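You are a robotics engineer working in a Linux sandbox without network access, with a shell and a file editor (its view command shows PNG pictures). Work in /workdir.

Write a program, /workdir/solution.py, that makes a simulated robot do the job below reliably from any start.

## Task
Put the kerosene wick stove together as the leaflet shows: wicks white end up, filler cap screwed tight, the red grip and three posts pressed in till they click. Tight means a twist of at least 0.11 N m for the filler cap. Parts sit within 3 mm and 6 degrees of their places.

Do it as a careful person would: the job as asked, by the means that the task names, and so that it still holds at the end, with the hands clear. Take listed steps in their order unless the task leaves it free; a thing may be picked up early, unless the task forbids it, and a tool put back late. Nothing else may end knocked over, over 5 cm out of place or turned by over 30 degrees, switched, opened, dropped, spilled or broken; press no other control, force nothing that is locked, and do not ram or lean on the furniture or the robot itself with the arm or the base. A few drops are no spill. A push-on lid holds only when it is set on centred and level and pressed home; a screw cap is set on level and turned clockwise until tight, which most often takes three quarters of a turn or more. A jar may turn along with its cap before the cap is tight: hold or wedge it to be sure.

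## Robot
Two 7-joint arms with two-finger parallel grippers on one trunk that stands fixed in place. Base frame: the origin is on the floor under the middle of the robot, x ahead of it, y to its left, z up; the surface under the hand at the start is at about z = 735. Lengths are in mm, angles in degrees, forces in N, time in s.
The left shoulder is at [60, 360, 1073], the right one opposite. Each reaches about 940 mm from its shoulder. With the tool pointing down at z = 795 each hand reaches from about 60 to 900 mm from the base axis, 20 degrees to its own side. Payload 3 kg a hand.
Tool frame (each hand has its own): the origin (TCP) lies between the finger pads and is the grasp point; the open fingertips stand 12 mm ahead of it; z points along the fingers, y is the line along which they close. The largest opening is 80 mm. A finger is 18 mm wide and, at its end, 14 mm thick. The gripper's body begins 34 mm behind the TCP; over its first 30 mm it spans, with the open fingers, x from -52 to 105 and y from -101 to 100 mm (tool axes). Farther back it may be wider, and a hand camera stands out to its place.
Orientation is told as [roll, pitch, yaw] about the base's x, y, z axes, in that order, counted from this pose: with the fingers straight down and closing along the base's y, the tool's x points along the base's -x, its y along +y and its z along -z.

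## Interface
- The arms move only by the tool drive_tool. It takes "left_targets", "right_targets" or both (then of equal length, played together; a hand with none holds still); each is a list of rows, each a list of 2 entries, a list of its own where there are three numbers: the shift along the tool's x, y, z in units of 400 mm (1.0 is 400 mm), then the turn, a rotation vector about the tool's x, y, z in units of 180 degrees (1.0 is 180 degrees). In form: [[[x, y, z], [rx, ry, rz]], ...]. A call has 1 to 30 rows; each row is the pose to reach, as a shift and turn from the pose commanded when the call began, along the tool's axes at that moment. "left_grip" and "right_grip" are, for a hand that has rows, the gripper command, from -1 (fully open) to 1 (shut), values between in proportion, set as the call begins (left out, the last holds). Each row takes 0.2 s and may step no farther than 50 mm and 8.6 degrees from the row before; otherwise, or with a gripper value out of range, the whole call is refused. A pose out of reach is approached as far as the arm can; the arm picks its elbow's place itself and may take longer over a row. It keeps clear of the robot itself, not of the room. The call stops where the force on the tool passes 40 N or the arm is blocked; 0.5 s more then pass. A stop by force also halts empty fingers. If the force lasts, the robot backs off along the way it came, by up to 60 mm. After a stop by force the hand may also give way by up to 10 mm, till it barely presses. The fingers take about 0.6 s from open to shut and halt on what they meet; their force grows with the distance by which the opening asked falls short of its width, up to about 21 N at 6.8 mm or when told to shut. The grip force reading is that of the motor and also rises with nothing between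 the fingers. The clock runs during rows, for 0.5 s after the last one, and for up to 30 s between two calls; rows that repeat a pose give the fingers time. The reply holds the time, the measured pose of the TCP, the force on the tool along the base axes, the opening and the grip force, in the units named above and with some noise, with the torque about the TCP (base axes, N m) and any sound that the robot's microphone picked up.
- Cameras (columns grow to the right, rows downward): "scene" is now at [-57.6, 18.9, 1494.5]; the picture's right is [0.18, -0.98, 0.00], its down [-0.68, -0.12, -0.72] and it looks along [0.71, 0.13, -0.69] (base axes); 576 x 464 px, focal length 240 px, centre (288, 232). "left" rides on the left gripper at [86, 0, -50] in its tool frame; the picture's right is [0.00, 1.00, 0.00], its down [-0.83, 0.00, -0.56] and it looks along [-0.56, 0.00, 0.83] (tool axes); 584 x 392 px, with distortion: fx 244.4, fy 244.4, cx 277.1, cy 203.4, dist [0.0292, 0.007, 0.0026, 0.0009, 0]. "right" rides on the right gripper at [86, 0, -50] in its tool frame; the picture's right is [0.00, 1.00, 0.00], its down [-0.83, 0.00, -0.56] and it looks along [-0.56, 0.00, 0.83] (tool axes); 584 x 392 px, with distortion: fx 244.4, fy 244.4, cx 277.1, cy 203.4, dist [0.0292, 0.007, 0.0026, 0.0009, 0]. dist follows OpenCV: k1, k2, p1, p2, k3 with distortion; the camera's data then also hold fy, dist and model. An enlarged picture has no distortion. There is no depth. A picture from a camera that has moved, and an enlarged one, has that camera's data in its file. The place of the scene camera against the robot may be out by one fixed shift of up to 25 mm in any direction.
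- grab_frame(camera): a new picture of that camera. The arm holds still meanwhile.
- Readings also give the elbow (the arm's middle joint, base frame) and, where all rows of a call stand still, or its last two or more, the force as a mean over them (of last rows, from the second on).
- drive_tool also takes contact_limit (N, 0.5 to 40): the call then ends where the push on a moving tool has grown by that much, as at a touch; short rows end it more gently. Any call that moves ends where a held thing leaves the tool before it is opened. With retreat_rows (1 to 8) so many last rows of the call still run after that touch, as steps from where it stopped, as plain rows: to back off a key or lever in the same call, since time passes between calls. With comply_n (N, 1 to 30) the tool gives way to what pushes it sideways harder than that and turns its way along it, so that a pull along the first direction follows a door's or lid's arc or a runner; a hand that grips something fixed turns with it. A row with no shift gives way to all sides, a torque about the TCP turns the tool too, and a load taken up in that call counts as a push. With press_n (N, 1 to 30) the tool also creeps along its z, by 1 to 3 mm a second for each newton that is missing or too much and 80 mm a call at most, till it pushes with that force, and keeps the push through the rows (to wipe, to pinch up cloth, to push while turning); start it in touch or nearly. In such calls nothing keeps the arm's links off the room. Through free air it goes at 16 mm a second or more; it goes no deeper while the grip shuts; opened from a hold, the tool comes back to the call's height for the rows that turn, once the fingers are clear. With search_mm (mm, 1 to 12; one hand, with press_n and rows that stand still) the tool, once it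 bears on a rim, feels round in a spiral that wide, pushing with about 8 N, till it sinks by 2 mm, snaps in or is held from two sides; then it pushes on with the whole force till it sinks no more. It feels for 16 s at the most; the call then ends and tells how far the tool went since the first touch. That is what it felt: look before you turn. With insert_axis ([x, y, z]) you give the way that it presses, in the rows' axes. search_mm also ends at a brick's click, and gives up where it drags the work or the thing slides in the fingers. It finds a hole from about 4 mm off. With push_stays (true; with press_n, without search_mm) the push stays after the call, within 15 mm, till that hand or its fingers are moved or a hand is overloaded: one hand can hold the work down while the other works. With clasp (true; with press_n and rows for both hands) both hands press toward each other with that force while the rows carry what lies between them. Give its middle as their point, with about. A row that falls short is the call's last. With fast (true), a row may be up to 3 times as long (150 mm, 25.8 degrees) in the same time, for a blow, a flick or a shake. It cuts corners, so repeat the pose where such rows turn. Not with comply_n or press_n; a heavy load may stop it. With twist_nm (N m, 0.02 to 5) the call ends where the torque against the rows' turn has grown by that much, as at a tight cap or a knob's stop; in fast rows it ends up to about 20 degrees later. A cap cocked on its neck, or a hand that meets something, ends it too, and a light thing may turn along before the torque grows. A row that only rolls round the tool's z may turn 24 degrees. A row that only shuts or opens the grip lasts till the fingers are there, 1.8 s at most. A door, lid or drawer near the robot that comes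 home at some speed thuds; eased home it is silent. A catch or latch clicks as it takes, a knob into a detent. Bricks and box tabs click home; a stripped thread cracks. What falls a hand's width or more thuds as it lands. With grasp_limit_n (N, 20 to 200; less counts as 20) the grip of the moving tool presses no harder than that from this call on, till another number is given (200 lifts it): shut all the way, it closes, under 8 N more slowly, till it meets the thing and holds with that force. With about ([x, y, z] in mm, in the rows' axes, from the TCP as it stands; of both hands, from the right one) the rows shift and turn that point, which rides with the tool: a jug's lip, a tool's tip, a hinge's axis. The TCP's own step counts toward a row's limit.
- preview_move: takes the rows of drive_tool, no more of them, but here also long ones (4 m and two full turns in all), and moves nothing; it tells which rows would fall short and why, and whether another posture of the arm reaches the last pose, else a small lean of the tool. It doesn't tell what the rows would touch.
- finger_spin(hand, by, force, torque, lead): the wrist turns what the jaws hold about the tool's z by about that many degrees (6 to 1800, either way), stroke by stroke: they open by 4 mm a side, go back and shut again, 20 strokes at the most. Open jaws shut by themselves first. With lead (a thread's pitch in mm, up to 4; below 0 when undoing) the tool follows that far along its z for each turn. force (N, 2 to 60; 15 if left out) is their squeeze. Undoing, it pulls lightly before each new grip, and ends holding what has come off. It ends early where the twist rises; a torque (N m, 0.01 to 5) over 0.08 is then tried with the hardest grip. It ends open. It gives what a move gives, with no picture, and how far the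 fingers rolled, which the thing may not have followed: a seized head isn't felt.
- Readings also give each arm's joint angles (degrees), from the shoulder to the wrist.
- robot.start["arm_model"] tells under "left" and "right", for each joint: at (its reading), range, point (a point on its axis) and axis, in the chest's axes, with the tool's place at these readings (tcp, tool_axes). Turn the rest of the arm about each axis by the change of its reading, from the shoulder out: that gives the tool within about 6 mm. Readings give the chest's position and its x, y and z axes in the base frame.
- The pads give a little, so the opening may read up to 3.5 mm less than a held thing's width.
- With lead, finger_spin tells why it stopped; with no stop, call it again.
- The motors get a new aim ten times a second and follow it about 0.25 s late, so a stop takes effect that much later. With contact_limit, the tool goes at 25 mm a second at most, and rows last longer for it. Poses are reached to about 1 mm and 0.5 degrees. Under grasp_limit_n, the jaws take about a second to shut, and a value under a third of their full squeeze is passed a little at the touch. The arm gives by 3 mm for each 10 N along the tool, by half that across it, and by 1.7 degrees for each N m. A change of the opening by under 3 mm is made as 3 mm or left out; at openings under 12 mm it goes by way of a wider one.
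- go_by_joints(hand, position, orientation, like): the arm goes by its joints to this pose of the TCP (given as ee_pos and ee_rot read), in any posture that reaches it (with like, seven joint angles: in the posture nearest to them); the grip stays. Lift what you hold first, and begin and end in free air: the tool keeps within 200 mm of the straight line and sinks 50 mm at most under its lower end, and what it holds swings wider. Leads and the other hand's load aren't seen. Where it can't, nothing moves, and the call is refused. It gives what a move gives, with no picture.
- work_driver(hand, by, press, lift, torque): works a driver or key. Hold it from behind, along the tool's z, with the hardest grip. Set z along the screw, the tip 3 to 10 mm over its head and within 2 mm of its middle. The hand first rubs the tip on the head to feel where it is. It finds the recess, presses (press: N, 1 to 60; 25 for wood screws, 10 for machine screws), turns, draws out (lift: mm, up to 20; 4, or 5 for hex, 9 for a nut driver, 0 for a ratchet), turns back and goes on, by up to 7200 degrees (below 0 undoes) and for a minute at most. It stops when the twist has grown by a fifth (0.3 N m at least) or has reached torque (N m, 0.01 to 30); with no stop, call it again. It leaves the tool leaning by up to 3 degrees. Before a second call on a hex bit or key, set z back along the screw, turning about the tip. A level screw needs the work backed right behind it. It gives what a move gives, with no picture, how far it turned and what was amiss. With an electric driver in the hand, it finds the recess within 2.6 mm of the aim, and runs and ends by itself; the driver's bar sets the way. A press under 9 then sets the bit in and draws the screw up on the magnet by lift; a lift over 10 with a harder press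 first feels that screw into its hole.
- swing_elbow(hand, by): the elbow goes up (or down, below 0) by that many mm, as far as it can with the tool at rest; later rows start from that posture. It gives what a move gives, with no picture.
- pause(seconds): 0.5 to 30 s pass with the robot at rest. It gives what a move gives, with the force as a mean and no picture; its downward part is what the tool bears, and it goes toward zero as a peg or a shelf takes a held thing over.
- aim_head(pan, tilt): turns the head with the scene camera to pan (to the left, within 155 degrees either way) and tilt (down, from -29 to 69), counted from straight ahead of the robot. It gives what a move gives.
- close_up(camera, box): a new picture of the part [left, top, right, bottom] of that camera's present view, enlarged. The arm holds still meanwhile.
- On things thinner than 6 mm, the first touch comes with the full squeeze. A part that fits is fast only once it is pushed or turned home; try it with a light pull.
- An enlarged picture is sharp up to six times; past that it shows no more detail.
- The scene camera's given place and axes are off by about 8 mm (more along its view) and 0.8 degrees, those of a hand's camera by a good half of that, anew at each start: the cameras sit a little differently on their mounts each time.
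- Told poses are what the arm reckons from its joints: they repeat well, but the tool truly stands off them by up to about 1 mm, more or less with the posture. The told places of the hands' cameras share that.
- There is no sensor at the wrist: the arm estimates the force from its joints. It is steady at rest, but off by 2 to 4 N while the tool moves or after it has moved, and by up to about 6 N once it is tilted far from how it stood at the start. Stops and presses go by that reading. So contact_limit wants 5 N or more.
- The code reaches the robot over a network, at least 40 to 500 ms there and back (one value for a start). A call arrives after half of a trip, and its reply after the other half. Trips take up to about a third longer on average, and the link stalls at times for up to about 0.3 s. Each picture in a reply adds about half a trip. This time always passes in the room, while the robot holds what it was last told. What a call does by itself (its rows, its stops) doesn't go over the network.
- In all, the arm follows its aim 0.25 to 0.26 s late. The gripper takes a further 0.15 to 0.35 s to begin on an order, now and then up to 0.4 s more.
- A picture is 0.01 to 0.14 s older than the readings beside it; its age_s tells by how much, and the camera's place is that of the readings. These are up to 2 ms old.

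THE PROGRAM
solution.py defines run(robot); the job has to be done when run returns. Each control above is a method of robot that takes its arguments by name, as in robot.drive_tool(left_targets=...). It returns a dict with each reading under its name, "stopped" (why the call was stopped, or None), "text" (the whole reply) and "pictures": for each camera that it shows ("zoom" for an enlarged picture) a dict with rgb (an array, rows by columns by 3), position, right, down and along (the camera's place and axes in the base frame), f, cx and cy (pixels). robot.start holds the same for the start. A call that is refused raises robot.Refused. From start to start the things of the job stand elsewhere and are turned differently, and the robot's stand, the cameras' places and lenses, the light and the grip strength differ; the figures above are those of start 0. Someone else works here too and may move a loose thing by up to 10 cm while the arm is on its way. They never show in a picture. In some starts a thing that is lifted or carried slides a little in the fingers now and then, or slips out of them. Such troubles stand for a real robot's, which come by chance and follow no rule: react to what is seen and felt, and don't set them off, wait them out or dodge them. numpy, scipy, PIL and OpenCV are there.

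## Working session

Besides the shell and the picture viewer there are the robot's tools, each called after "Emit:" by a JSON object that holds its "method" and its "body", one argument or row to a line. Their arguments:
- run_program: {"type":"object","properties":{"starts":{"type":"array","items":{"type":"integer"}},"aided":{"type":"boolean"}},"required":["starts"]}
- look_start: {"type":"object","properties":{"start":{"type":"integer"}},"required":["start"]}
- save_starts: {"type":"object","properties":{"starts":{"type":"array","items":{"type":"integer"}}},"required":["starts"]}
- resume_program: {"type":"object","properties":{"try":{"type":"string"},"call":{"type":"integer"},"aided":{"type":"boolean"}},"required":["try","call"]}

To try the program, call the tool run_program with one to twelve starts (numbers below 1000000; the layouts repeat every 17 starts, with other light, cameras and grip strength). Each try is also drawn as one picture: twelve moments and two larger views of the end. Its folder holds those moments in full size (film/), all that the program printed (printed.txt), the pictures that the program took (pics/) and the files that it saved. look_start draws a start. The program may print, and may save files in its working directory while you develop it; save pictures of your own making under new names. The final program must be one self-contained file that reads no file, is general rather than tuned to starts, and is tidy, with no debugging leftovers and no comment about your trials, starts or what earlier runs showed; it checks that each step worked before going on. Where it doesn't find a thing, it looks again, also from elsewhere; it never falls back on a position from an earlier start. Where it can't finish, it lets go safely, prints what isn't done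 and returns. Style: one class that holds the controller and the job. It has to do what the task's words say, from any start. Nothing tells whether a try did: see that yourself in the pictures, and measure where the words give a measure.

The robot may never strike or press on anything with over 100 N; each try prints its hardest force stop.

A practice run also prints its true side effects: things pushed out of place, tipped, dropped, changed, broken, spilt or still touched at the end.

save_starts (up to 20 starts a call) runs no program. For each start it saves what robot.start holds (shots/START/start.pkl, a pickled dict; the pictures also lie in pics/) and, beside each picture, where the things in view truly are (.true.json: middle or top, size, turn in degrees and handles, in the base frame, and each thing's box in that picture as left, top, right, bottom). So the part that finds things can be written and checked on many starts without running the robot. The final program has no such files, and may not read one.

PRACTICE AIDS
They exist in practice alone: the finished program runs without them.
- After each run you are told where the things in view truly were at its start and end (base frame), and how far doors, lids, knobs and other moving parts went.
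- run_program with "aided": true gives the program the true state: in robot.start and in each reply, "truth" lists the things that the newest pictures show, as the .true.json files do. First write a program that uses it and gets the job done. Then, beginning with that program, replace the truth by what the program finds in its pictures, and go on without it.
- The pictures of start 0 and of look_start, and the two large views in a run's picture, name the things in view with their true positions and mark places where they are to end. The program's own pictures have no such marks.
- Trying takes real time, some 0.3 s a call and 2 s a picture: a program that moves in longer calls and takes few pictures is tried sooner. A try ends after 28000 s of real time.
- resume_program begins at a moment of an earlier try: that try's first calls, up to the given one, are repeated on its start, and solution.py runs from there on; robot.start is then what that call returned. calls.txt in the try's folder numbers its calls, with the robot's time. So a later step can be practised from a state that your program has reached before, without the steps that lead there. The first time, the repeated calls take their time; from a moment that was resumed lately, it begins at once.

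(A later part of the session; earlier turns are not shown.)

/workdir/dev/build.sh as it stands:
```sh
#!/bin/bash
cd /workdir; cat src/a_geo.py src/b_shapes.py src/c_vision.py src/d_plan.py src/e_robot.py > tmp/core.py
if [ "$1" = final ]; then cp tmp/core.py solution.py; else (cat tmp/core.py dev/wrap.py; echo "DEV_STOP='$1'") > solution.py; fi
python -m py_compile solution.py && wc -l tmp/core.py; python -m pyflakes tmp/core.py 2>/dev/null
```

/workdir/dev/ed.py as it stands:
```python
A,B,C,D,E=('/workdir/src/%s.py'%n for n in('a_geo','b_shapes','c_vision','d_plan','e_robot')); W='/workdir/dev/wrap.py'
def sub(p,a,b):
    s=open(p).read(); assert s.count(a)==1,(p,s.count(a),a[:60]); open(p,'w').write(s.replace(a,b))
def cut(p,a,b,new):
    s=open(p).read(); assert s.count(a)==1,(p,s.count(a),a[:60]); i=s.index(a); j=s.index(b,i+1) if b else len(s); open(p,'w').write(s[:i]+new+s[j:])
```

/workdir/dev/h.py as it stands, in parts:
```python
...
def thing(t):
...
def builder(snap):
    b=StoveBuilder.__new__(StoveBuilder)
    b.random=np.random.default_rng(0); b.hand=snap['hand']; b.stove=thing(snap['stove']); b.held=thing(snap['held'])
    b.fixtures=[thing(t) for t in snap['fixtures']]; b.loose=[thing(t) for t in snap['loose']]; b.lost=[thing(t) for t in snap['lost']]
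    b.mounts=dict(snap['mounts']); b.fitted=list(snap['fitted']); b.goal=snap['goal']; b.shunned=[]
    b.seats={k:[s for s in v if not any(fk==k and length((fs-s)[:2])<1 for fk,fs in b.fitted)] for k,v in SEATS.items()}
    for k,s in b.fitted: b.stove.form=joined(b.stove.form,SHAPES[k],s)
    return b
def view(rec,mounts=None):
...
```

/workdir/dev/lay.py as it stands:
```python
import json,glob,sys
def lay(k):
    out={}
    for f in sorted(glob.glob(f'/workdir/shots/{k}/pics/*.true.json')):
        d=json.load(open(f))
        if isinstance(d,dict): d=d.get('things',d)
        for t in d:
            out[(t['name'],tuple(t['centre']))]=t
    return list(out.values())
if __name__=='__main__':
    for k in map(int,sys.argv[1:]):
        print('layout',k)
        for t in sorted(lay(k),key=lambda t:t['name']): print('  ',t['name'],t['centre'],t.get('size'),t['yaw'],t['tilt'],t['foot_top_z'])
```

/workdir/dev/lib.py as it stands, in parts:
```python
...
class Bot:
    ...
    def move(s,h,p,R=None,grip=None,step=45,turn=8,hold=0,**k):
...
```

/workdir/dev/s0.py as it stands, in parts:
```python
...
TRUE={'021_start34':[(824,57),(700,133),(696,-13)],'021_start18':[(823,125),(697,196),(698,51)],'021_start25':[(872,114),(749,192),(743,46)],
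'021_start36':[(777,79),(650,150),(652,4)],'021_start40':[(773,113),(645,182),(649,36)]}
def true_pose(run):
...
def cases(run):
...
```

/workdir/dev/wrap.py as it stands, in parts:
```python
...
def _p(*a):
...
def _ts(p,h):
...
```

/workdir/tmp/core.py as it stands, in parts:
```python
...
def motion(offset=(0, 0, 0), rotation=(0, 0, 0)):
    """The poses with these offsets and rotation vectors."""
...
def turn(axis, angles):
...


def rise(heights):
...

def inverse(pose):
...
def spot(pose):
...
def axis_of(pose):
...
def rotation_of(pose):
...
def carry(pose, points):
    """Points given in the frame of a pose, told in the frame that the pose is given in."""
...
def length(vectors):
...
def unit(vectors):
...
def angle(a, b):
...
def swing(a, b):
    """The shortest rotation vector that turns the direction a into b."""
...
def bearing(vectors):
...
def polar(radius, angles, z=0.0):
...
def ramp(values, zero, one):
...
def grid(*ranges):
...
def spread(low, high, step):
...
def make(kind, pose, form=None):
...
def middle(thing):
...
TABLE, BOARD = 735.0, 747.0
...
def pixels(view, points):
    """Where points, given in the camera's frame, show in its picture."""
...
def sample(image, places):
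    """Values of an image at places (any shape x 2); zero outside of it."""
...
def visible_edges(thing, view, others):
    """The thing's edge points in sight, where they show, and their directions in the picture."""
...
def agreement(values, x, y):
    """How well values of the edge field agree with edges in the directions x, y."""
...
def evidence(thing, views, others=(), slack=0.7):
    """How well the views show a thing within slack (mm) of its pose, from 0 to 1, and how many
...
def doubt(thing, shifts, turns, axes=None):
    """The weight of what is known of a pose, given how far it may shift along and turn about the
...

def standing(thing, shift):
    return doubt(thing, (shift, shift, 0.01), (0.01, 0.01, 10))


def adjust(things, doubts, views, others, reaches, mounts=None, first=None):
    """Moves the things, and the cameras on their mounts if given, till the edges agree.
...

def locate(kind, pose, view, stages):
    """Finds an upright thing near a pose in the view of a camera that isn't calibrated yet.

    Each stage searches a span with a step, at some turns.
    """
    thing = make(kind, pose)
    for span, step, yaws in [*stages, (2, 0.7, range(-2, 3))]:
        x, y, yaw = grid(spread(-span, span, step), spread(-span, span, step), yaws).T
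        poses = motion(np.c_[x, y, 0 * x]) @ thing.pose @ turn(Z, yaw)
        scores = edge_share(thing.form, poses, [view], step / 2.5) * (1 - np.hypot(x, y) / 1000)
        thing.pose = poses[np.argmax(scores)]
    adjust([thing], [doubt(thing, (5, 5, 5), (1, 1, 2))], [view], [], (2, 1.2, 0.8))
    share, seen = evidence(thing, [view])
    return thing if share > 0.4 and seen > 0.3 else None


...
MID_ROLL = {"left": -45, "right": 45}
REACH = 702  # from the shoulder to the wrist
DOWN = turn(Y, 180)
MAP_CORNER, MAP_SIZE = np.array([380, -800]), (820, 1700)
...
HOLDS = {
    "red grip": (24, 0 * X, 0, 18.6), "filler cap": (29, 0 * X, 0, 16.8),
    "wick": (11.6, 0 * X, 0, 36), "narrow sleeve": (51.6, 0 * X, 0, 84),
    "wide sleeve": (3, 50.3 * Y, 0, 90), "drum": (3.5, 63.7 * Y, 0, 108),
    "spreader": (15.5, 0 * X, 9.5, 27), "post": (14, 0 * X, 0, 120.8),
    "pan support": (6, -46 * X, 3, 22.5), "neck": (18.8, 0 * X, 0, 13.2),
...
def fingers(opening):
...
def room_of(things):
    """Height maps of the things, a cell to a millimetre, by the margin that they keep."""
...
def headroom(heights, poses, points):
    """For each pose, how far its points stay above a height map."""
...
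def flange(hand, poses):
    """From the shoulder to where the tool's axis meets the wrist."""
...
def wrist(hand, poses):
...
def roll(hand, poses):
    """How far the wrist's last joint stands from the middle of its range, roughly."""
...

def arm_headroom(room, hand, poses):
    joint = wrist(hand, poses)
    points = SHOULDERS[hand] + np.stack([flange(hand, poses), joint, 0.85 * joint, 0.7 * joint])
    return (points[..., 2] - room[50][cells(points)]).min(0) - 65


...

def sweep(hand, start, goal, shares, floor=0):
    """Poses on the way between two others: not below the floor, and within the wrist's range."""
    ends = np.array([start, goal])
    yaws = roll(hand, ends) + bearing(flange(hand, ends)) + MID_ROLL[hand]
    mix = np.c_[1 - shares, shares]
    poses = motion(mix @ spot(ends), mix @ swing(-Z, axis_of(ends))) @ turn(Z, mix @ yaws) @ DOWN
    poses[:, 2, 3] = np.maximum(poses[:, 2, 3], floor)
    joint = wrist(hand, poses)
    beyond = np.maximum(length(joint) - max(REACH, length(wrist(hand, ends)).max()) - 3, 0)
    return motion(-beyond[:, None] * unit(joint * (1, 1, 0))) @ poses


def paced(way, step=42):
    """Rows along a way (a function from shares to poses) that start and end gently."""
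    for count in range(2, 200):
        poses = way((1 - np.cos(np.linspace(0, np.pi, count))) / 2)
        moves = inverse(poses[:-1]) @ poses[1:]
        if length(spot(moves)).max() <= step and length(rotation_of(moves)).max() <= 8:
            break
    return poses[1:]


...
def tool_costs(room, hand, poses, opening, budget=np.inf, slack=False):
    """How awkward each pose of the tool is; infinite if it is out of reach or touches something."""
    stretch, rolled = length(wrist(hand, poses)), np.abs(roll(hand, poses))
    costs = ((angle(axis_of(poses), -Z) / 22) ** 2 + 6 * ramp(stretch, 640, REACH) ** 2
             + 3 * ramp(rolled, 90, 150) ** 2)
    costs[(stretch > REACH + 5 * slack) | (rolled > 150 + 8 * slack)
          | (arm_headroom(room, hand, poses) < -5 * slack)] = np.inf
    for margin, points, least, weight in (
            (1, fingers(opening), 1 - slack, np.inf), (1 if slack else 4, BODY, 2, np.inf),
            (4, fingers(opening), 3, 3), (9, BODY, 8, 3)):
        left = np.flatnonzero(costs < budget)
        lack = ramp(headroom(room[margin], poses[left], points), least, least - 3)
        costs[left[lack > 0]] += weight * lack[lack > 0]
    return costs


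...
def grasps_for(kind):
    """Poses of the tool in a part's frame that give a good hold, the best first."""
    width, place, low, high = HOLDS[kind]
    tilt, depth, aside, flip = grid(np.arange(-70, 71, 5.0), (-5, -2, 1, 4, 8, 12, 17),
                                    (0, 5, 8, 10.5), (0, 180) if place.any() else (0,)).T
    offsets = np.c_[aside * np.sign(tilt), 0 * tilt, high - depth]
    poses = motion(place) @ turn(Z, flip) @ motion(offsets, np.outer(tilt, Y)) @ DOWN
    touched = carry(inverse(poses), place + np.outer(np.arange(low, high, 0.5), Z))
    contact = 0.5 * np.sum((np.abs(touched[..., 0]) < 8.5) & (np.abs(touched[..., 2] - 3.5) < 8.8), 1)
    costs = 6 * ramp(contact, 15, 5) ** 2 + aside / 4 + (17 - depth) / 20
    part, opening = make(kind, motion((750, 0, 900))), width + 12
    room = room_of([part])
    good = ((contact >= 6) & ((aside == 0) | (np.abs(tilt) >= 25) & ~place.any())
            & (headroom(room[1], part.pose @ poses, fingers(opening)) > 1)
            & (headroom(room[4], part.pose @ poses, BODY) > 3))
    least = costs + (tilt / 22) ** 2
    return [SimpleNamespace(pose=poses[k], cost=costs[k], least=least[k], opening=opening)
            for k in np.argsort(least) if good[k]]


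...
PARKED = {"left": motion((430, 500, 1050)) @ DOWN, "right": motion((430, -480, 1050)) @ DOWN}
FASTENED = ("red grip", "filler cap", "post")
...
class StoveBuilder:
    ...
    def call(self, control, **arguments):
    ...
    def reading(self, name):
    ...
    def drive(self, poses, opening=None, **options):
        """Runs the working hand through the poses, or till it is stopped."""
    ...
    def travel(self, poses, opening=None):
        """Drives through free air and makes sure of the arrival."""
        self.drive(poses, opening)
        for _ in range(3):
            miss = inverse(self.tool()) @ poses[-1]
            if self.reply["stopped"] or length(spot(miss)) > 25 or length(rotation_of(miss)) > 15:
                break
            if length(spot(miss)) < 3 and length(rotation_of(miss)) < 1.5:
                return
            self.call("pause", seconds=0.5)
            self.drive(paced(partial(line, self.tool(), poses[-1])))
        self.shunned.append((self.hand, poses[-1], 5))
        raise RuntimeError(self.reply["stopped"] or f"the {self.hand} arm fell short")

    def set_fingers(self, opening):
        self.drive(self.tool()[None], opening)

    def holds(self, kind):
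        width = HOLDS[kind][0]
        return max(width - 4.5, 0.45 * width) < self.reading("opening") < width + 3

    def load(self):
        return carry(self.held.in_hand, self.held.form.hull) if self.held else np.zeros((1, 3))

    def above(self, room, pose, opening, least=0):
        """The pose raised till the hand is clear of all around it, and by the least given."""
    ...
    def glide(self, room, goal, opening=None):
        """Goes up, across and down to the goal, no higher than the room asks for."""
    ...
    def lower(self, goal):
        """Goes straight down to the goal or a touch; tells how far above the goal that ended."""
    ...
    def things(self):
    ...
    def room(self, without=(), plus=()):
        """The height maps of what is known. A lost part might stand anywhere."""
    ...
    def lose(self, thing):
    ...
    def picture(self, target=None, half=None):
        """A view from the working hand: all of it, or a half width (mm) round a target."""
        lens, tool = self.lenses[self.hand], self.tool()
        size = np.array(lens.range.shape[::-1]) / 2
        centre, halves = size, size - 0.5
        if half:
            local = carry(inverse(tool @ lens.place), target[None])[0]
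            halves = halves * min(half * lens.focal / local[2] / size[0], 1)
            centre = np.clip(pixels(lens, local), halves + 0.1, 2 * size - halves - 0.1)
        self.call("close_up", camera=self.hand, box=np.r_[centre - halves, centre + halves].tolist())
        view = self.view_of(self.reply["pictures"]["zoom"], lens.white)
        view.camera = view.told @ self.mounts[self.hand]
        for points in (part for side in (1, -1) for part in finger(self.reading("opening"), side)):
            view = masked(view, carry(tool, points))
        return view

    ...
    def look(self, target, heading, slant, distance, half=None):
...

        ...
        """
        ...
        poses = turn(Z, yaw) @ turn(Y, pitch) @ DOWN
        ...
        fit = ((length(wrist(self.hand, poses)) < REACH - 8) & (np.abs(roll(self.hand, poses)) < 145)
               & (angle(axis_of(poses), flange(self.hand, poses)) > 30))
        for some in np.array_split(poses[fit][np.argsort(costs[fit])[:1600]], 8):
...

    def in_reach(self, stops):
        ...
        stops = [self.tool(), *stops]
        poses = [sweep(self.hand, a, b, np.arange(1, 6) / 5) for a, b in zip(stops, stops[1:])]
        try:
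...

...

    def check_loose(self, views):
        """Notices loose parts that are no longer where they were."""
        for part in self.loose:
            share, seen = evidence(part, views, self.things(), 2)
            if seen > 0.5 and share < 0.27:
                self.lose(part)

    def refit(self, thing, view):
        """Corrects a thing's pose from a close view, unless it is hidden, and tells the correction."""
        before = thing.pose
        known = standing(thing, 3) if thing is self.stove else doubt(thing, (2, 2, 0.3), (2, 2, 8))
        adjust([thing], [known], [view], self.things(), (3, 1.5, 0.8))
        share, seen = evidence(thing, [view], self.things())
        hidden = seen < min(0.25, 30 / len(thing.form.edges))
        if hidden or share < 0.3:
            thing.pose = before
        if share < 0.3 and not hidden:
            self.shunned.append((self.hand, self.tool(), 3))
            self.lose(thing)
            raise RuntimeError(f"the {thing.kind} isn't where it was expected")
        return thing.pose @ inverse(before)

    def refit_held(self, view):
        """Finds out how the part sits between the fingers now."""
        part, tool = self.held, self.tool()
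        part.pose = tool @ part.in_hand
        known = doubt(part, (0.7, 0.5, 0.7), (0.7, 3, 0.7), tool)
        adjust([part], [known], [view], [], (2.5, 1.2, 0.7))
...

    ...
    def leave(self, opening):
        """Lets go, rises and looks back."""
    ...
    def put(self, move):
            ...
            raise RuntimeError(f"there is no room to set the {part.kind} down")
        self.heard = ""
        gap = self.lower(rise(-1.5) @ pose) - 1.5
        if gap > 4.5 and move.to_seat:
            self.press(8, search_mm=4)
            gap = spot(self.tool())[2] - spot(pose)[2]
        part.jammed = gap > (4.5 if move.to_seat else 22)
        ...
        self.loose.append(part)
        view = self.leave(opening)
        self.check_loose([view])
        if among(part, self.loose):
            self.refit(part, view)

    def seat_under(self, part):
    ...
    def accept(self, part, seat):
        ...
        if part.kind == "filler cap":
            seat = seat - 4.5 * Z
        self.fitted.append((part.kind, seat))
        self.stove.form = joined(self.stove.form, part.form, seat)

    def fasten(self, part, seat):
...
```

```bash
cd /workdir && cat > tmp/e1.py <<'EOF'
import sys; sys.path.insert(0,'dev')
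from ed import *
# wrist bend
sub(D,'''def arm_headroom(''','''def bend(hand, poses):
    """How far the wrist is bent down from straight, with the elbow up."""
    joint, axis = wrist(hand, poses), axis_of(poses)
    opposite = np.minimum((length(joint) ** 2 + FOREARM ** 2 - UPPER_ARM ** 2)
                          / (2 * FOREARM * length(joint)), 1)
    ahead = np.sum(axis * unit(joint * (1, 1, 0)), -1)
    return 168 - angle(joint, Z) - np.degrees(np.arccos(opposite) + np.arctan2(ahead, -axis[..., 2]))


def arm_headroom(''')
sub(D,'''REACH = 702  # from the shoulder to the wrist
''','''UPPER_ARM, FOREARM, REACH = 327, 393, 702  # the reach counts from the shoulder to the wrist
''')
cut(D,'def sweep(','def paced(','''def sweep(hand, start, goal, shares, floor=0):
    """Poses on the way between two others: not below the floor, and within the wrist's range.

    A wrist that is nearly straight could flip over on the way, so the tool then travels upright.
    """
    ends = np.array([start, goal])
    yaws = roll(hand, ends) + bearing(flange(hand, ends)) + MID_ROLL[hand]
    mix = tilting = np.c_[1 - shares, shares]
    far = length(spot(goal) - spot(start)) > 100 or angle(*axis_of(ends)) > 12
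    if far and bend(hand, ends).min() < 15:
        mix, tilting = ramp(mix, 0.25, 0.75), ramp(mix, 0.75, 1)
    poses = motion(mix @ spot(ends), tilting @ swing(-Z, axis_of(ends))) @ turn(Z, mix @ yaws) @ DOWN
    poses[:, 2, 3] = np.maximum(poses[:, 2, 3], floor)
    joint = wrist(hand, poses)
    beyond = np.maximum(length(joint) - max(REACH, length(wrist(hand, ends)).max()) - 3, 0)
    return motion(-beyond[:, None] * unit(joint * (1, 1, 0))) @ poses


''')
sub(D,'''    stretch, rolled = length(wrist(hand, poses)), np.abs(roll(hand, poses))
    costs = ((angle(axis_of(poses), -Z) / 22) ** 2 + 6 * ramp(stretch, 640, REACH) ** 2
             + 3 * ramp(rolled, 90, 150) ** 2)
    costs[(stretch > REACH + 5 * slack) | (rolled > 150 + 8 * slack)
''','''    stretch, rolled, bent = length(wrist(hand, poses)), np.abs(roll(hand, poses)), bend(hand, poses)
    costs = ((angle(axis_of(poses), -Z) / 22) ** 2 + 6 * ramp(stretch, 640, REACH) ** 2
             + 3 * ramp(rolled, 90, 150) ** 2 + 6 * ramp(bent, 10, -25) ** 2)
    costs[(stretch > REACH + 5 * slack) | (rolled > 150 + 8 * slack) | (bent < -25 - 5 * slack)
''')
sub(D,'"wick": (11.6, 0 * X, 0, 36)','"wick": (11.6, 0 * X, 14.5, 36)')
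sub(D,'''            & (headroom(room[1], part.pose @ poses, fingers(opening)) > 1)
''','''            & (carry(poses, fingers(width))[..., 2].min(1) > low)
            & (headroom(room[1], part.pose @ poses, fingers(opening)) > 1)
''')
sub(E,'''               & (angle(axis_of(poses), flange(self.hand, poses)) > 30))''','''               & (bend(self.hand, poses) > 15))''')
sub(E,'np.arange(1, 6) / 5) for a, b','np.arange(1, 5) / 4) for a, b')
sub(C,'''def locate(kind''','''def jolted(thing, view, others, pivot):
    """The thing where it fits a view best, if it may have slid a little and turned about a pivot."""
    points, _, along = visible_edges(thing, view, others)
    x, y, yaw = grid(spread(-9, 9, 1.5), spread(-9, 9, 1.5), spread(-16, 16, 1.3)).T
    poses = motion(pivot + np.c_[x, y, 0 * x]) @ turn(Z, yaw) @ motion(-pivot) @ thing.pose
    field = cv2.GaussianBlur(view.field, (0, 0), 0.7 * view.focal / length(pivot - spot(view.camera)))
    places = pixels(view, carry(np.float32(inverse(view.camera) @ poses), points))
    scores = agreement(sample(field, places), *along.T).sum(1) - np.abs(yaw) / 10
    found = make(thing.kind, poses[np.argmax(scores)], thing.form)
    adjust([found], [standing(found, 3, 0.6)], [view], [t for t in others if t is not thing], (1.5, 0.8))
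    return found


def locate(kind''')
sub(C,'''def standing(thing, shift):
    return doubt(thing, (shift, shift, 0.01), (0.01, 0.01, 10))''','''def standing(thing, shift, turning=10):
    return doubt(thing, (shift, shift, 0.01), (0.01, 0.01, turning))''')
EOF
python tmp/e1.py && dev/build.sh "" && cat > dev/s1.py <<'EOF'
from s0 import *
import re
def pts(s,v,o):
    e=evidence(s,[v],o); n=e[1]*len(s.form.edges); return e[0]*n,n
for run in sys.argv[1:]:
    T=true_pose(run) if run in TRUE else motion((706.5,157,747))@turn(Z,11); print(run,spot(T),bearing(T[:,0])); pose=None
    for n,b,v in cases(run):
        s=b.stove
        if pose is not None and length(spot(pose)-spot(s.pose))<30: s.pose=pose
        o=b.things(); before=s.pose; t0=time.time()
        pv=np.r_[spot(v.tool)[:2],BOARD+60]
        j=jolted(s,v,o,pv)
        adjust([s],[standing(s,3,.4)],[v],o,(3,1.5,.8))
        a,na=pts(s,v,o); c,nc=pts(j,v,[t for t in o if t is not s])
        f=lambda p:'%5.1f %5.1f y%5.1f'%(*spot(inverse(T)@p)[:2],bearing((inverse(T)@p)[:,0]))
        gain=(c/max(nc,1)-a/max(na,1)); take=gain*min(na,nc)>6+0.04*na
        print(n,b.hand[0],v.where[-2][:5],'t%2.0f'%angle(axis_of(v.tool),-Z),f(s.pose),'%3d/%3d'%(a,na),'|',f(j.pose),'%3d/%3d'%(c,nc),'%.1fs'%(time.time()-t0),'TAKE'*int(take))
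        pose=j.pose if take else s.pose
EOF
python dev/s1.py 021_start40 021_start25 021_start46
```

```text
1573 tmp/core.py
python3.13: can't open file '/workdir/dev/s1.py': [Errno 2] No such file or directory
```

```bash
cd /workdir && echo "true" >> dev/build.sh && cat > dev/s1.py <<'EOF'
from s0 import *
import re
def pts(s,v,o):
    e=evidence(s,[v],o); n=e[1]*len(s.form.edges); return e[0]*n,n
for run in sys.argv[1:]:
    T=true_pose(run) if run in TRUE else motion((706.5,157,747))@turn(Z,11); print(run,spot(T),bearing(T[:,0])); pose=None
    for n,b,v in cases(run):
        s=b.stove
        if pose is not None and length(spot(pose)-spot(s.pose))<30: s.pose=pose
        o=b.things(); before=s.pose; t0=time.time()
        pv=np.r_[spot(v.tool)[:2],BOARD+60]
        j=jolted(s,v,o,pv)
        adjust([s],[standing(s,3,.4)],[v],o,(3,1.5,.8))
        a,na=pts(s,v,o); c,nc=pts(j,v,[t for t in o if t is not s])
        f=lambda p:'%5.1f %5.1f y%5.1f'%(*spot(inverse(T)@p)[:2],bearing((inverse(T)@p)[:,0]))
        gain=(c/max(nc,1)-a/max(na,1)); take=gain*min(na,nc)>6+0.04*na
        print(n,b.hand[0],v.where[-2][:5],'t%2.0f'%angle(axis_of(v.tool),-Z),f(s.pose),'%3d/%3d'%(a,na),'|',f(j.pose),'%3d/%3d'%(c,nc),'%.1fs'%(time.time()-t0),'TAKE'*int(take))
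        pose=j.pose if take else s.pose
EOF
python dev/s1.py 021_start40 021_start25 021_start46
```

```text
021_start40 [689.   110.33 747.  ] 1.6936202217888954
99 l appro t 0 121.6  25.9 y -1.8 184/299 | 121.7  25.8 y -1.8 182/299 0.2s 
105 l leave t 0   1.4  -7.0 y -1.1 156/308 |   1.5  -5.1 y  0.2 185/309 0.2s TAKE
117 r put t45  -0.4  -5.7 y  0.5 146/279 |  -1.7  -5.9 y  1.1 142/278 0.2s 
134 l put t 5   1.7  -4.9 y  0.7 210/341 |   2.1  -4.7 y  0.6 219/341 0.2s 
143 l appro t 5   1.1  -4.7 y  0.2 220/343 |   1.1  -4.6 y  0.0 221/343 0.2s 
152 l leave t 5   1.5  -4.6 y  0.2 221/343 |   1.5  -4.6 y  0.1 221/343 0.3s 
160 l put t25   2.1  -5.1 y  0.1 221/378 |   1.9  -5.3 y -0.1 221/378 0.3s 
168 l appro t 0   1.4  -5.2 y  0.2 208/358 |   1.3  -5.2 y  0.3 210/358 0.3s 
175 l leave t 1   1.0  -5.0 y  0.4 340/511 |   1.3  -4.9 y  0.0 337/512 0.5s 
183 l put t40   1.1  -5.3 y  0.4 288/551 |   1.1  -5.3 y  0.3 288/551 0.4s 
197 r put t45   0.5  -5.5 y  0.1 233/553 |   0.2  -5.6 y -0.2 235/550 0.3s 
238 l put t 1   0.5  -2.8 y  0.3 176/545 |   0.1   0.0 y -0.1 326/543 0.3s TAKE
260 r put t 5  -0.1   0.6 y -0.1 359/560 |  -0.1   0.6 y  0.0 359/559 0.3s 
276 l put t30   0.6  -0.1 y -0.0 282/513 |   0.6  -0.0 y  0.1 283/514 0.3s 
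289 l put t35   0.7  -0.3 y -0.0 311/563 |   0.7  -0.3 y  0.1 311/563 0.3s 
305 r put t30   0.0   1.0 y -0.0 373/637 |  -0.2   1.3 y  0.2 367/635 0.4s 
319 l put t 0   0.1   0.0 y -0.0 281/510 |   0.1  -0.0 y  0.0 281/510 0.3s 
333 r put t 1   0.1   0.7 y -0.2 134/252 |  -1.0   1.5 y -0.3 154/252 0.2s TAKE
345 r put t10  -1.1   0.7 y -0.2  55/103 |  -1.2   0.5 y -0.0  55/103 0.1s 
359 l put t 0  -0.4   1.4 y -0.3 165/299 |   0.8   0.7 y -0.1 166/299 0.2s 
372 r put t 0  -1.3   0.9 y  0.0 122/237 |  -2.5   0.6 y  0.3 131/246 0.1s 
380 r appro t 0  -1.6   0.8 y  0.2 168/323 |  -2.3   0.5 y -0.2 171/323 0.1s 
388 r leave t 0  -1.5   0.9 y  0.2 166/329 |  -2.6   0.4 y -0.3 168/328 0.2s 
400 l put t10  -0.9   0.7 y  0.2  84/156 |  -1.0   0.6 y  4.7  82/155 0.1s 
423 l put t 0  -1.1   1.5 y  0.0 107/197 |  -1.2   1.6 y -0.2 108/197 0.1s 
445 l put t 5  -0.1   1.0 y  0.5 107/173 |  -0.0   0.9 y  0.7 106/173 0.1s 
468 l put t15  -0.6   1.4 y  0.5  77/154 |  -1.6  -0.6 y -1.4  83/147 0.1s 
489 l put t 0  -0.4   0.4 y  0.0 224/417 |  -0.3   0.2 y -1.0 218/416 0.2s 
498 l appro t 0   0.4   0.6 y -0.0 224/407 |   0.2   1.0 y  0.5 225/404 0.2s 
506 l leave t 0   0.5   0.8 y -0.2 216/407 |  -0.1   1.3 y  0.6 216/400 0.2s 
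515 l put t25  -0.3   1.6 y -0.2  65/113 |  -0.9   1.2 y  0.4  67/112 0.1s 
541 l put t10   0.3   1.1 y  0.4  95/170 |   0.5   0.9 y  0.5  96/170 0.1s 
548 l appro t10   0.4   1.1 y  0.5 147/270 |   0.5   1.4 y  0.8 148/265 0.2s 
556 l leave t11   0.0   1.0 y  0.5 141/256 |   0.1   1.4 y  0.9 142/255 0.2s 
566 l put t 1   0.5   0.5 y -0.0 185/396 |   0.5   0.4 y -0.2 184/395 0.3s 
021_start25 [788.   117.33 747.  ] -2.3129447426474217
96 l appro t30 120.8  28.6 y  2.4 260/533 | 120.7  28.7 y  2.5 260/533 0.3s 
102 l leave t30   1.8  -2.1 y  1.4 265/532 |   1.6  -2.2 y  1.1 265/531 0.2s 
110 l put t21   0.9  -2.5 y  1.1 173/266 |   0.9  -2.5 y  1.3 170/267 0.1s 
120 l appro t15   0.7  -2.5 y  1.0 212/314 |   0.7  -2.5 y  0.9 212/314 0.1s 
129 l leave t15   1.8  -3.0 y  1.4 214/317 |   1.8  -3.0 y  1.4 214/319 0.1s 
137 l put t 0   1.4  -2.9 y  1.4 134/229 |   1.4  -2.8 y  1.4 134/229 0.1s 
144 l appro t 0   2.0  -2.8 y  1.2 272/418 |   1.9  -2.8 y  1.1 272/418 0.2s 
153 l leave t 1   1.0  -3.2 y  1.5 282/430 |   1.0  -3.2 y  1.5 283/430 0.2s 
161 l put t 0   0.4  -3.3 y  1.5 278/431 |   0.4  -3.3 y  1.5 278/431 0.2s 
174 l put t20   0.9  -2.8 y  1.5 335/544 |   0.9  -2.9 y  1.5 335/544 0.2s 
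186 l put t25   0.7  -3.2 y  1.5 313/496 |   0.7  -3.1 y  1.5 312/497 0.2s 
199 l put t30   0.8  -2.8 y  1.5 298/519 |   0.8  -2.8 y  1.6 298/520 0.2s 
212 l put t25   0.8  -3.1 y  1.5 307/538 |   0.7  -3.1 y  1.6 308/537 0.2s 
242 l put t20   0.5  -3.3 y  1.6 319/562 |   0.5  -3.3 y  1.6 319/562 0.3s 
256 l put t15   0.6  -2.8 y  1.6 281/499 |   0.6  -2.8 y  1.5 282/499 0.2s 
269 r put t30   0.3  -4.1 y  1.5  74/119 |   0.3  -4.2 y  1.6  75/119 0.1s 
301 r put t35  -0.9  -2.4 y  1.4  26/ 71 |   1.8   0.8 y -1.6  30/ 68 0.0s 
316 l put t10  -1.1  -1.0 y  1.2 128/310 |  -1.3   0.6 y  0.5 170/311 0.1s TAKE
329 r put t15  -2.4  -1.1 y  0.4 151/280 |  -2.3  -1.3 y  0.2 149/277 0.1s 
339 l appro t 5  -1.2   0.7 y  0.4 124/198 |  -1.3   0.9 y  1.0 128/198 0.1s 
348 l put t 5  -1.4   0.3 y  0.2 106/190 |  -1.5   0.1 y -0.1 106/188 0.1s 
361 l appro t 1  -0.7   0.8 y -0.2 158/273 |  -0.6   0.8 y -0.5 157/274 0.1s 
369 l leave t 0   0.1   0.3 y -0.7 160/269 |   0.1   0.2 y -1.0 159/267 0.1s 
393 r put t15  -0.7  -1.0 y -0.3 159/305 |  -0.7  -1.0 y -0.2 159/305 0.2s 
402 l appro t 5   0.4   0.8 y -0.2 123/194 |   0.2   1.0 y  0.2 125/194 0.1s 
411 l leave t 5   0.5   0.4 y -0.0 130/203 |   0.5   0.4 y  5.6 126/203 0.1s 
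420 l put t30   0.4  -0.0 y -0.0  64/ 99 |   0.4  -0.1 y -0.7  63/ 99 0.1s 
446 l put t35   0.4   0.2 y -0.0  80/120 |   1.2   0.3 y -0.6  81/118 0.1s 
472 l put t35   0.5   1.0 y -0.2  34/ 62 |   0.6   1.0 y -0.5  35/ 62 0.0s 
482 l appro t20  -0.6   0.8 y  0.3  92/165 |  -0.9   1.0 y  0.5  90/164 0.1s 
491 l leave t21  -0.5   0.6 y  0.5  88/165 |   0.7   0.4 y -0.4  86/168 0.1s 
501 l put t10   0.2   0.3 y -0.0 200/431 |   0.6   0.1 y -0.4 202/428 0.3s 
021_start46 [706.5 157.  747. ] 10.999999999999998
103 l appro t 0 107.0  13.1 y-11.0 231/341 | 106.9  13.1 y-10.8 232/343 0.3s 
145 l put t15   0.4   0.7 y  0.6 197/292 |   0.6   0.5 y  0.4 193/293 0.3s 
153 l appro t 5   0.4   1.0 y  0.6 220/337 |   0.4   1.1 y  0.5 220/337 0.3s 
162 l leave t 5   0.6   1.0 y  0.6 225/335 |   0.7   0.8 y  1.0 224/335 0.3s 
183 l put t30   1.7   0.4 y  0.6 241/466 |   1.8   0.1 y  0.2 241/465 0.3s 
190 l appro t 0   0.4   1.4 y  0.6 241/343 |   0.4   1.4 y  0.6 240/343 0.3s 
197 l leave t 0  -0.4   1.4 y  0.6 340/473 |  -0.4   1.3 y  0.6 340/473 0.4s 
205 l put t50  -1.5  -0.7 y  0.3 245/536 |  -2.0  -1.0 y  1.1 250/536 0.3s 
219 l put t50  -0.3  -0.7 y  0.4 249/525 |  -0.0  -0.2 y -0.2 248/526 0.4s 
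```

```bash
cd /workdir && cat > tmp/e2.py <<'EOF'
import sys; sys.path.insert(0,'dev')
from ed import *
cut(C,'def jolted(','def locate(','''def jolted(thing, view, others, pivot):
    """The pose that a view shows, if the thing may have slid a little and turned about a pivot.

    It keeps its pose unless another one fits clearly better.
    """
    points, _, along = visible_edges(thing, view, others)
    x, y, yaw = grid(spread(-9, 9, 1.5), spread(-9, 9, 1.5), spread(-16, 16, 1.3)).T
    poses = motion(pivot + np.c_[x, y, 0 * x]) @ turn(Z, yaw) @ motion(-pivot) @ thing.pose
    blur = 0.7 * view.focal / length(pivot - spot(view.camera))
    places = pixels(view, carry(np.float32(inverse(view.camera) @ poses), points))
    scores = agreement(sample(cv2.GaussianBlur(view.field, (0, 0), blur), places), *along.T).sum(1)
    found = make(thing.kind, poses[np.argmax(scores - np.abs(yaw) / 10)], thing.form)
    rest = [other for other in others if other is not thing]
    adjust([found], [standing(found, 3, 0.6)], [view], rest, (1.5, 0.8))
    gain = evidence(found, [view], rest)[0] - evidence(thing, [view], rest)[0]
    return found.pose if (gain - 0.05) * len(points) > 6 else thing.pose


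''')
cut(E,'    def check_loose(','    def refit_held(','''    def check_loose(self, views):
        """Notices loose parts that are no longer where they were."""
        for part in self.loose if views else ():
            nearest = min(length(middle(part) - spot(view.camera)) for view in views)
            share, seen = evidence(part, views, self.things(), 1.2 + nearest / 90)
            if seen > 0.5 and share < 0.27:
                self.lose(part)

    def refit(self, thing, view):
        """Corrects a thing's pose from a close view, unless it is hidden, and tells the correction."""
        before, others = thing.pose, self.things()
        if thing is self.stove:
            adjust([thing], [standing(thing, 3, 0.4)], [view], others, (3, 1.5, 0.8))
            thing.pose = jolted(thing, view, others, np.r_[spot(self.tool())[:2], BOARD + 60])
        else:
            adjust([thing], [doubt(thing, (2, 2, 0.3), (2, 2, 8))], [view], others, (3, 1.5, 0.8))
        share, seen = evidence(thing, [view], others)
        hidden = seen < min(0.25, 30 / len(thing.form.edges))
        if hidden or share < 0.3:
            thing.pose = before
        if share < 0.3 and not hidden:
            self.shunned.append((self.hand, self.tool(), 3))
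            self.lose(thing)
            raise RuntimeError(f"the {thing.kind} isn't where it was expected")
        return thing.pose @ inverse(before)

''')
sub(E,'''        lens, tool = self.lenses[self.hand], self.tool()
''','''        self.call("pause", seconds=0.5)
        lens, tool = self.lenses[self.hand], self.tool()
''')
sub(E,'''        self.shunned.append((self.hand, poses[-1], 5))
        raise RuntimeError(self.reply["stopped"] or f"the {self.hand} arm fell short")
''','''        self.shunned.append((self.hand, poses[-1], 5))
        if self.reply["stopped"]:
            raise RuntimeError(self.reply["stopped"])
        self.untangle()
        raise RuntimeError(f"the {self.hand} arm fell short")

    def untangle(self):
        """Lifts the hand high, and takes the arm by its joints to its rest, in its first posture."""
        for _ in range(12):
            if (low := spot(PARKED[self.hand])[2] - spot(self.tool())[2]) > 10:
                self.drive(rise(np.linspace(0, low, 12)[1:]) @ self.tool())
        self.call("go_by_joints", hand=self.hand, position=spot(PARKED[self.hand]).tolist(),
                  orientation=[0, 0, 0], like=self.robot.start[f"{self.hand}_joint angles"])
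''')
sub(E,'''        self.heard = ""
        gap = self.lower(rise(-1.5) @ pose) - 1.5
        if gap > 4.5 and move.to_seat:
''','''        self.heard = ""
        pose = rise(max(-headroom(room[1], pose, fingers(HOLDS[part.kind][0])), 0)) @ pose
        gap = self.lower(rise(-1.5) @ pose) - 1.5
        if gap > 4.5 and move.to_seat:
''')
sub(E,'''        view = self.leave(opening)
        self.check_loose([view])
''','''        view = self.leave(opening)
        if move.to_seat:
            part.pose = self.refit(self.stove, view) @ target
        self.check_loose([view])
''')
sub(E,'''            seat = seat - 4.5 * Z
''','''            seat = seat - 4.5 * Z
        elif part.kind not in FASTENED:
            seat = np.r_[carry(inverse(self.stove.pose), middle(part)[None])[0, :2], seat[2]]
''')
EOF
python tmp/e2.py && sed -i 's/length((fs-s)\[:2\])<1 /length((fs-s)[:2])<5 /' dev/h.py && cat >> dev/wrap.py <<'EOF'
def _creep():
    b=_B; room=room_of([make('bench',motion((800,100,BOARD)))])
    for hand,p,t,yaw in [('left',(760,100,960),0,0),('left',(600,0,960),20,60),('left',(820,150,960),30,-60),('right',(800,-200,960),20,90),('right',(780,60,960),35,-60),('right',(600,-300,960),0,0)]:
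        if hand!=b.hand: b.glide(room,PARKED[b.hand]); b.hand=hand
        goal=motion(p)@turn(Y,-t)@turn(Z,yaw)@DOWN
        b.glide(room,goal); out=[]
        for k in range(5):
            out.append(np.r_[spot(b.tool())-spot(goal),10*length(rotation_of(inverse(goal)@b.tool()))]); b.call('pause',seconds=0.5)
        _p(hand,p,*out)
    b.glide(room,PARKED[b.hand]); b.hand='left'
    for p,t,az,yaw in [((535,25,900),40,0,-150),((676,191,950),50,-55,-60),((560,100,900),40,0,0),((600,300,950),60,30,-120)]:
        goal=motion(p)@motion(rotation=swing(-Z,polar(np.tan(np.radians(t)),az,-1)))@turn(Z,yaw)@DOWN
        try: b.glide(room,goal)
        except Exception as e: _p(e)
        _p(_ts(goal,'left'),'bend %.0f'%bend('left',goal),b.reading('joint angles'))
    b.untangle(); _p(b.reading('ee_pos'),b.reading('ee_rot'),b.reading('joint angles'),b.reply['text'][-300:])
EOF
dev/build.sh "_creep()"
```

```text
1599 tmp/core.py
```

Emit:
{"method": "run_program", "body": {
  "starts": [34]
}}

```text
start 34: the program ran to its end; ended at 28 s after 15 calls; force stops 0; side effects: none; picture: runs/022_start34/film.png
truly, at the start (base frame, mm): wick tube middle [691.0, -17.0, 770.0], turned -178.0 degrees; wick tube middle [615.0, -67.0, 758.0], turned 42.0 degrees; wick tube middle [726.0, -90.0, 770.0], turned 87.0 degrees; wick tube middle [718.0, -133.0, 770.0], turned 162.0 degrees; wick tube middle [667.0, -326.0, 770.0], turned 119.0 degrees; wick tube middle [754.0, -241.0, 770.0], turned -4.0 degrees; narrow pierced sleeve middle [807.0, 280.0, 789.0], turned -90.0 degrees; wide pierced sleeve middle [899.0, -297.0, 792.0], turned -115.0 degrees; burner drum middle [842.0, -125.0, 801.0], turned -90.0 degrees; flame spreader middle [677.0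, 240.0, 760.0], turned -90.0 degrees; pan support middle [692.0, 456.0, 757.0], turned -80.0 degrees; filler cap middle [667.0, 175.0, 756.0], turned 166.0 degrees; wick raiser grip middle [662.0, 28.0, 757.0], turned -114.0 degrees; stove post middle [727.0, -175.0, 814.0], turned -90.0 degrees; stove post middle [727.0, -220.0, 814.0], turned -90.0 degrees; stove post middle [727.0, -265.0, 814.0], turned -90.0 degrees
truly, at the end (base frame, mm): wick tube middle [691.0, -17.0, 770.0], turned -178.0 degrees; wick tube middle [615.0, -67.0, 758.0], turned 42.0 degrees; wick tube middle [726.0, -90.0, 770.0], turned 87.0 degrees; wick tube middle [718.0, -133.0, 770.0], turned 162.0 degrees; wick tube middle [667.0, -326.0, 770.0], turned 119.0 degrees; wick tube middle [754.0, -241.0, 770.0], turned -4.0 degrees; narrow pierced sleeve middle [807.0, 280.0, 789.0], turned -90.0 degrees; wide pierced sleeve middle [899.0, -297.0, 792.0], turned -115.0 degrees; burner drum middle [842.0, -125.0, 801.0], turned -90.0 degrees; flame spreader middle [677.0, 240.0, 760.0], turned -90.0 degrees; pan support middle [692.0, 456.0, 757.0], turned -80.0 degrees; filler cap middle [667.0, 175.0, 756.0], turned 166.0 degrees; wick raiser grip middle [662.0, 28.0, 757.0], turned -114.0 degrees; stove post middle [727.0, -175.0, 814.0], turned -90.0 degrees; stove post middle [727.0, -220.0, 814.0], turned -90.0 degrees; stove post middle [727.0, -265.0, 814.0], turned -90.0 degrees
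```

```bash
cd /workdir && cat runs/022_start34/log.txt | cut -c1-400
```

```text
   11    1  left (760, 100, 960) [-0.1  0.  -0.2  0. ] [-0.1  0.1 -0.1  1. ] [-0.1  0.2 -0.1  1. ] [-0.1  0.2 -0.1  1. ] [-0.1  0.1 -0.1  1. ]
   14    1   call #7 drive_tool  [609.    6.2 960.6] F[-0.1  1.8  1.4] op80.0 left hand out of reach, approached as far as the arm can: row 12 (row 12: the arm would meet the other arm; short by 9.0 mm and 3.0 degrees)
   16    1   call #9 drive_tool  [609.2   6.3 960.4] F[0.  1.7 1.3] op80.0 left hand out of reach, approached as far as the arm can: row 1 (row 1: the arm would meet the other arm; short by 11.0 mm and 4.0 degrees)
   19    1   call #11 drive_tool  [609.2   6.3 960.4] F[-0.1  1.8  1.4] op80.0 left hand out of reach, approached as far as the arm can: row 1 (row 1: the arm would meet the other arm; short by 11.0 mm and 4.0 degrees)
   21    1   call #13 drive_tool  [609.2   6.3 960.4] F[-0.1  1.7  1.4] op80.0 left hand out of reach, approached as far as the arm can: row 1 (row 1: the arm would meet the other arm; short by 11.0 mm and 4.0 degrees)
   28    1   call #15 go_by_joints  [ 429.8  500.  1049.8] F[-0.7 -0.1  0.2] op80.0 
   28    1   !! travel RuntimeError('the left arm fell short')
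   28    1  Traceback (most recent call last):
  File "solution.py", line 1685, in run
    try: eval(DEV_STOP)
         ~~~~^^^^^^^^^^
  File "<string>", line 1, in <module>
  File "solution.py", line 1697, in _creep
    b.glide(room,goal); out=[]
    ~~~~~~~^^^^^^^^^^^
  File "solution.py", line 1023, in glide
    self.travel(np.concatenate([paced(across), paced(partial(line, last, goal))]), opening)
    ~~~~~~~~~~~^^^^^^^^^^^^^^^^^^^^^^^^^^^^^^^^^^^^^^^^^^^^^^^^^^^^^^^^^^^^^^^^^^^^^^^^^^^^
  File "solution.py", line 1625, in g
    try: r=f(self,*a,**k)
           ~^^^^^^^^^^^^^
  File "solution.py", line 989, in travel
    raise RuntimeError(f"the {self.hand} arm fell short")
RuntimeError: the left arm fell short

   28    1  END [('red grip', 1), ('filler cap', 1), ('wick', 6), ('narrow sleeve', 1), ('wide sleeve', 1), ('drum', 1), ('spreader', 1), ('post', 3), ('pan support', 1)] real 25 mem 150
```

```bash
cd /workdir && sed -i "s/^    b=_B; room=room_of(\[make('bench',motion((800,100,BOARD)))\])/    b=_B; room=room_of([make('bench',motion((800,100,BOARD)))]); b.hand='right'/" dev/wrap.py && dev/build.sh "_creep()"
```

```text
1599 tmp/core.py
```

Emit:
{"method": "run_program", "body": {
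  "starts": [25]
}}

```text
start 25: the program ran to its end; ended at 129 s after 50 calls; force stops 0; side effects: none; picture: runs/023_start25/film.png
truly, at the start (base frame, mm): wick tube middle [730.0, -133.0, 770.0], turned -177.0 degrees; wick tube middle [735.0, -88.0, 770.0], turned -114.0 degrees; wick tube middle [742.0, -29.0, 770.0], turned 166.0 degrees; wick tube middle [665.0, -39.0, 758.0], turned -51.0 degrees; wick tube middle [678.0, -150.0, 770.0], turned -163.0 degrees; wick tube middle [729.0, -274.0, 770.0], turned 176.0 degrees; narrow pierced sleeve middle [857.0, 330.0, 789.0], turned -90.0 degrees; wide pierced sleeve middle [918.0, -286.0, 792.0], turned 156.0 degrees; burner drum middle [929.0, -131.0, 801.0], turned 0.0 degrees; flame spreader middle [718.0, 285.0, 760.0], turned -76.0 degrees; pan support middle [854.0, 480.0, 757.0], turned -96.0 degrees; filler cap middle [727.0, 180.0, 756.0], turned -90.0 degrees; wick raiser grip middle [699.0, 130.0, 757.0], turned -163.0 degrees; stove post middle [777.0, -125.0, 814.0], turned -90.0 degrees; stove post middle [777.0, -170.0, 814.0], turned -90.0 degrees; stove post middle [777.0, -215.0, 814.0], turned -90.0 degrees
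truly, at the end (base frame, mm): wick tube middle [730.0, -133.0, 770.0], turned -177.0 degrees; wick tube middle [735.0, -88.0, 770.0], turned -114.0 degrees; wick tube middle [742.0, -29.0, 770.0], turned 166.0 degrees; wick tube middle [665.0, -39.0, 758.0], turned -51.0 degrees; wick tube middle [678.0, -150.0, 770.0], turned -163.0 degrees; wick tube middle [729.0, -274.0, 770.0], turned 176.0 degrees; narrow pierced sleeve middle [857.0, 330.0, 789.0], turned -90.0 degrees; wide pierced sleeve middle [918.0, -286.0, 792.0], turned 156.0 degrees; burner drum middle [929.0, -131.0, 801.0], turned 0.0 degrees; flame spreader middle [718.0, 285.0, 760.0], turned -76.0 degrees; pan support middle [854.0, 480.0, 757.0], turned -96.0 degrees; filler cap middle [727.0, 180.0, 756.0], turned -90.0 degrees; wick raiser grip middle [699.0, 130.0, 757.0], turned -163.0 degrees; stove post middle [777.0, -125.0, 814.0], turned -90.0 degrees; stove post middle [777.0, -170.0, 814.0], turned -90.0 degrees; stove post middle [777.0, -215.0, 814.0], turned -90.0 degrees
```

```bash
cd /workdir && cat runs/023_start25/log.txt | cut -c1-400
```

```text
   12    1  left (760, 100, 960) [-0.1 -0.5  0.5  0. ] [-0.1 -0.4  0.7  1. ] [-0.1 -0.4  0.7  1. ] [-0.1 -0.4  0.7  1. ] [-0.1 -0.4  0.7  1. ]
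   22    1  left (600, 0, 960) [-0.2  0.3 -0.5  2.8] [-0.1  0.4 -0.5  2.8] [-0.1  0.4 -0.5  2.8] [-0.1  0.4 -0.5  2.8] [-0.1  0.4 -0.5  2.8]
   35    1  left (820, 150, 960) [-0.5 -0.1 -1.1  2.9] [-0.6 -0.2 -1.1  2.9] [-0.6 -0.2 -1.1  2.9] [-0.6 -0.2 -1.1  2.9] [-0.6 -0.2 -1.1  2.9]
   51    2  right (800, -200, 960) [ 0.2  0.1 -0.7  2.4] [ 0.2  0.  -0.6  2.4] [ 0.2  0.  -0.7  2.4] [ 0.2  0.  -0.7  2.4] [ 0.2  0.  -0.7  2.4]
   65    2  right (780, 60, 960) [ 0.4 -0.9 -0.7  3.2] [ 0.3 -0.8 -0.7  3.2] [ 0.3 -0.8 -0.7  3.2] [ 0.3 -0.8 -0.7  3.2] [ 0.3 -0.7 -0.7  3.2]
   76    2  right (600, -300, 960) [ 1.5 -1.  -1.7  5.8] [ 1.6 -0.8 -1.8  5.4] [ 1.6 -0.8 -1.8  5.8] [ 1.6 -0.8 -1.8  5.8] [ 1.6 -0.8 -1.8  5.8]
   93    2  [535 25 900|t40@-0 r-61 s404] bend -10 [ 37.   16.2  -2.7 129.1 -89.2  20.8 -32.5]
  102    2  [676 191 950|t50@-55 r-11 s451] bend -9 [ -22.3   21.6   37.9  121.2   80.5   20.8 -123.6]
  110    2  [560 100 900|t40@0 r80 s379] bend -16 [ 92.1  40.4 -73.3 132.7 -75.4 -16.5 116.5]
  122    2  [600 300 950|t60@30 r-54 s344] bend -33 [  15.8    5.    -3.4  140.1 -112.4   39.1   -7.7]
  128    2  call #50 go_by_joints  [ 430.1  500.3 1050.3] F[ 0.6 -1.9  0.6] op80.1 
  128    2  [ 430.1  500.3 1050.3] [-0.2 -0.1  0.1] [-29.9 -25.5   8.7 147.7   4.7  57.6 -24.5] rque: [0.16, 0.01, 0.03]
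right_opening: 80.1
right_finger_force: 0.0
right_joint angles: [-3.9, -27.1, -13.4, 148.4, -7.2, 58.4, -12.1]
right_elbow: [-14.0, -374.1, 1391.0]
chest position: [0.1, -0.0, 1073.0]
chest axes: [[1.0, 0.0, 0.0], [0.0, 1.0, 0.0], [0.0, 0.0, 1.0]]
head pan, tilt: [3.2, 39.7]
  128    2  END [('red grip', 1), ('filler cap', 1), ('wick', 6), ('narrow sleeve', 1), ('wide sleeve', 1), ('drum', 1), ('spreader', 1), ('post', 3), ('pan support', 1)] real 113 mem 149
```

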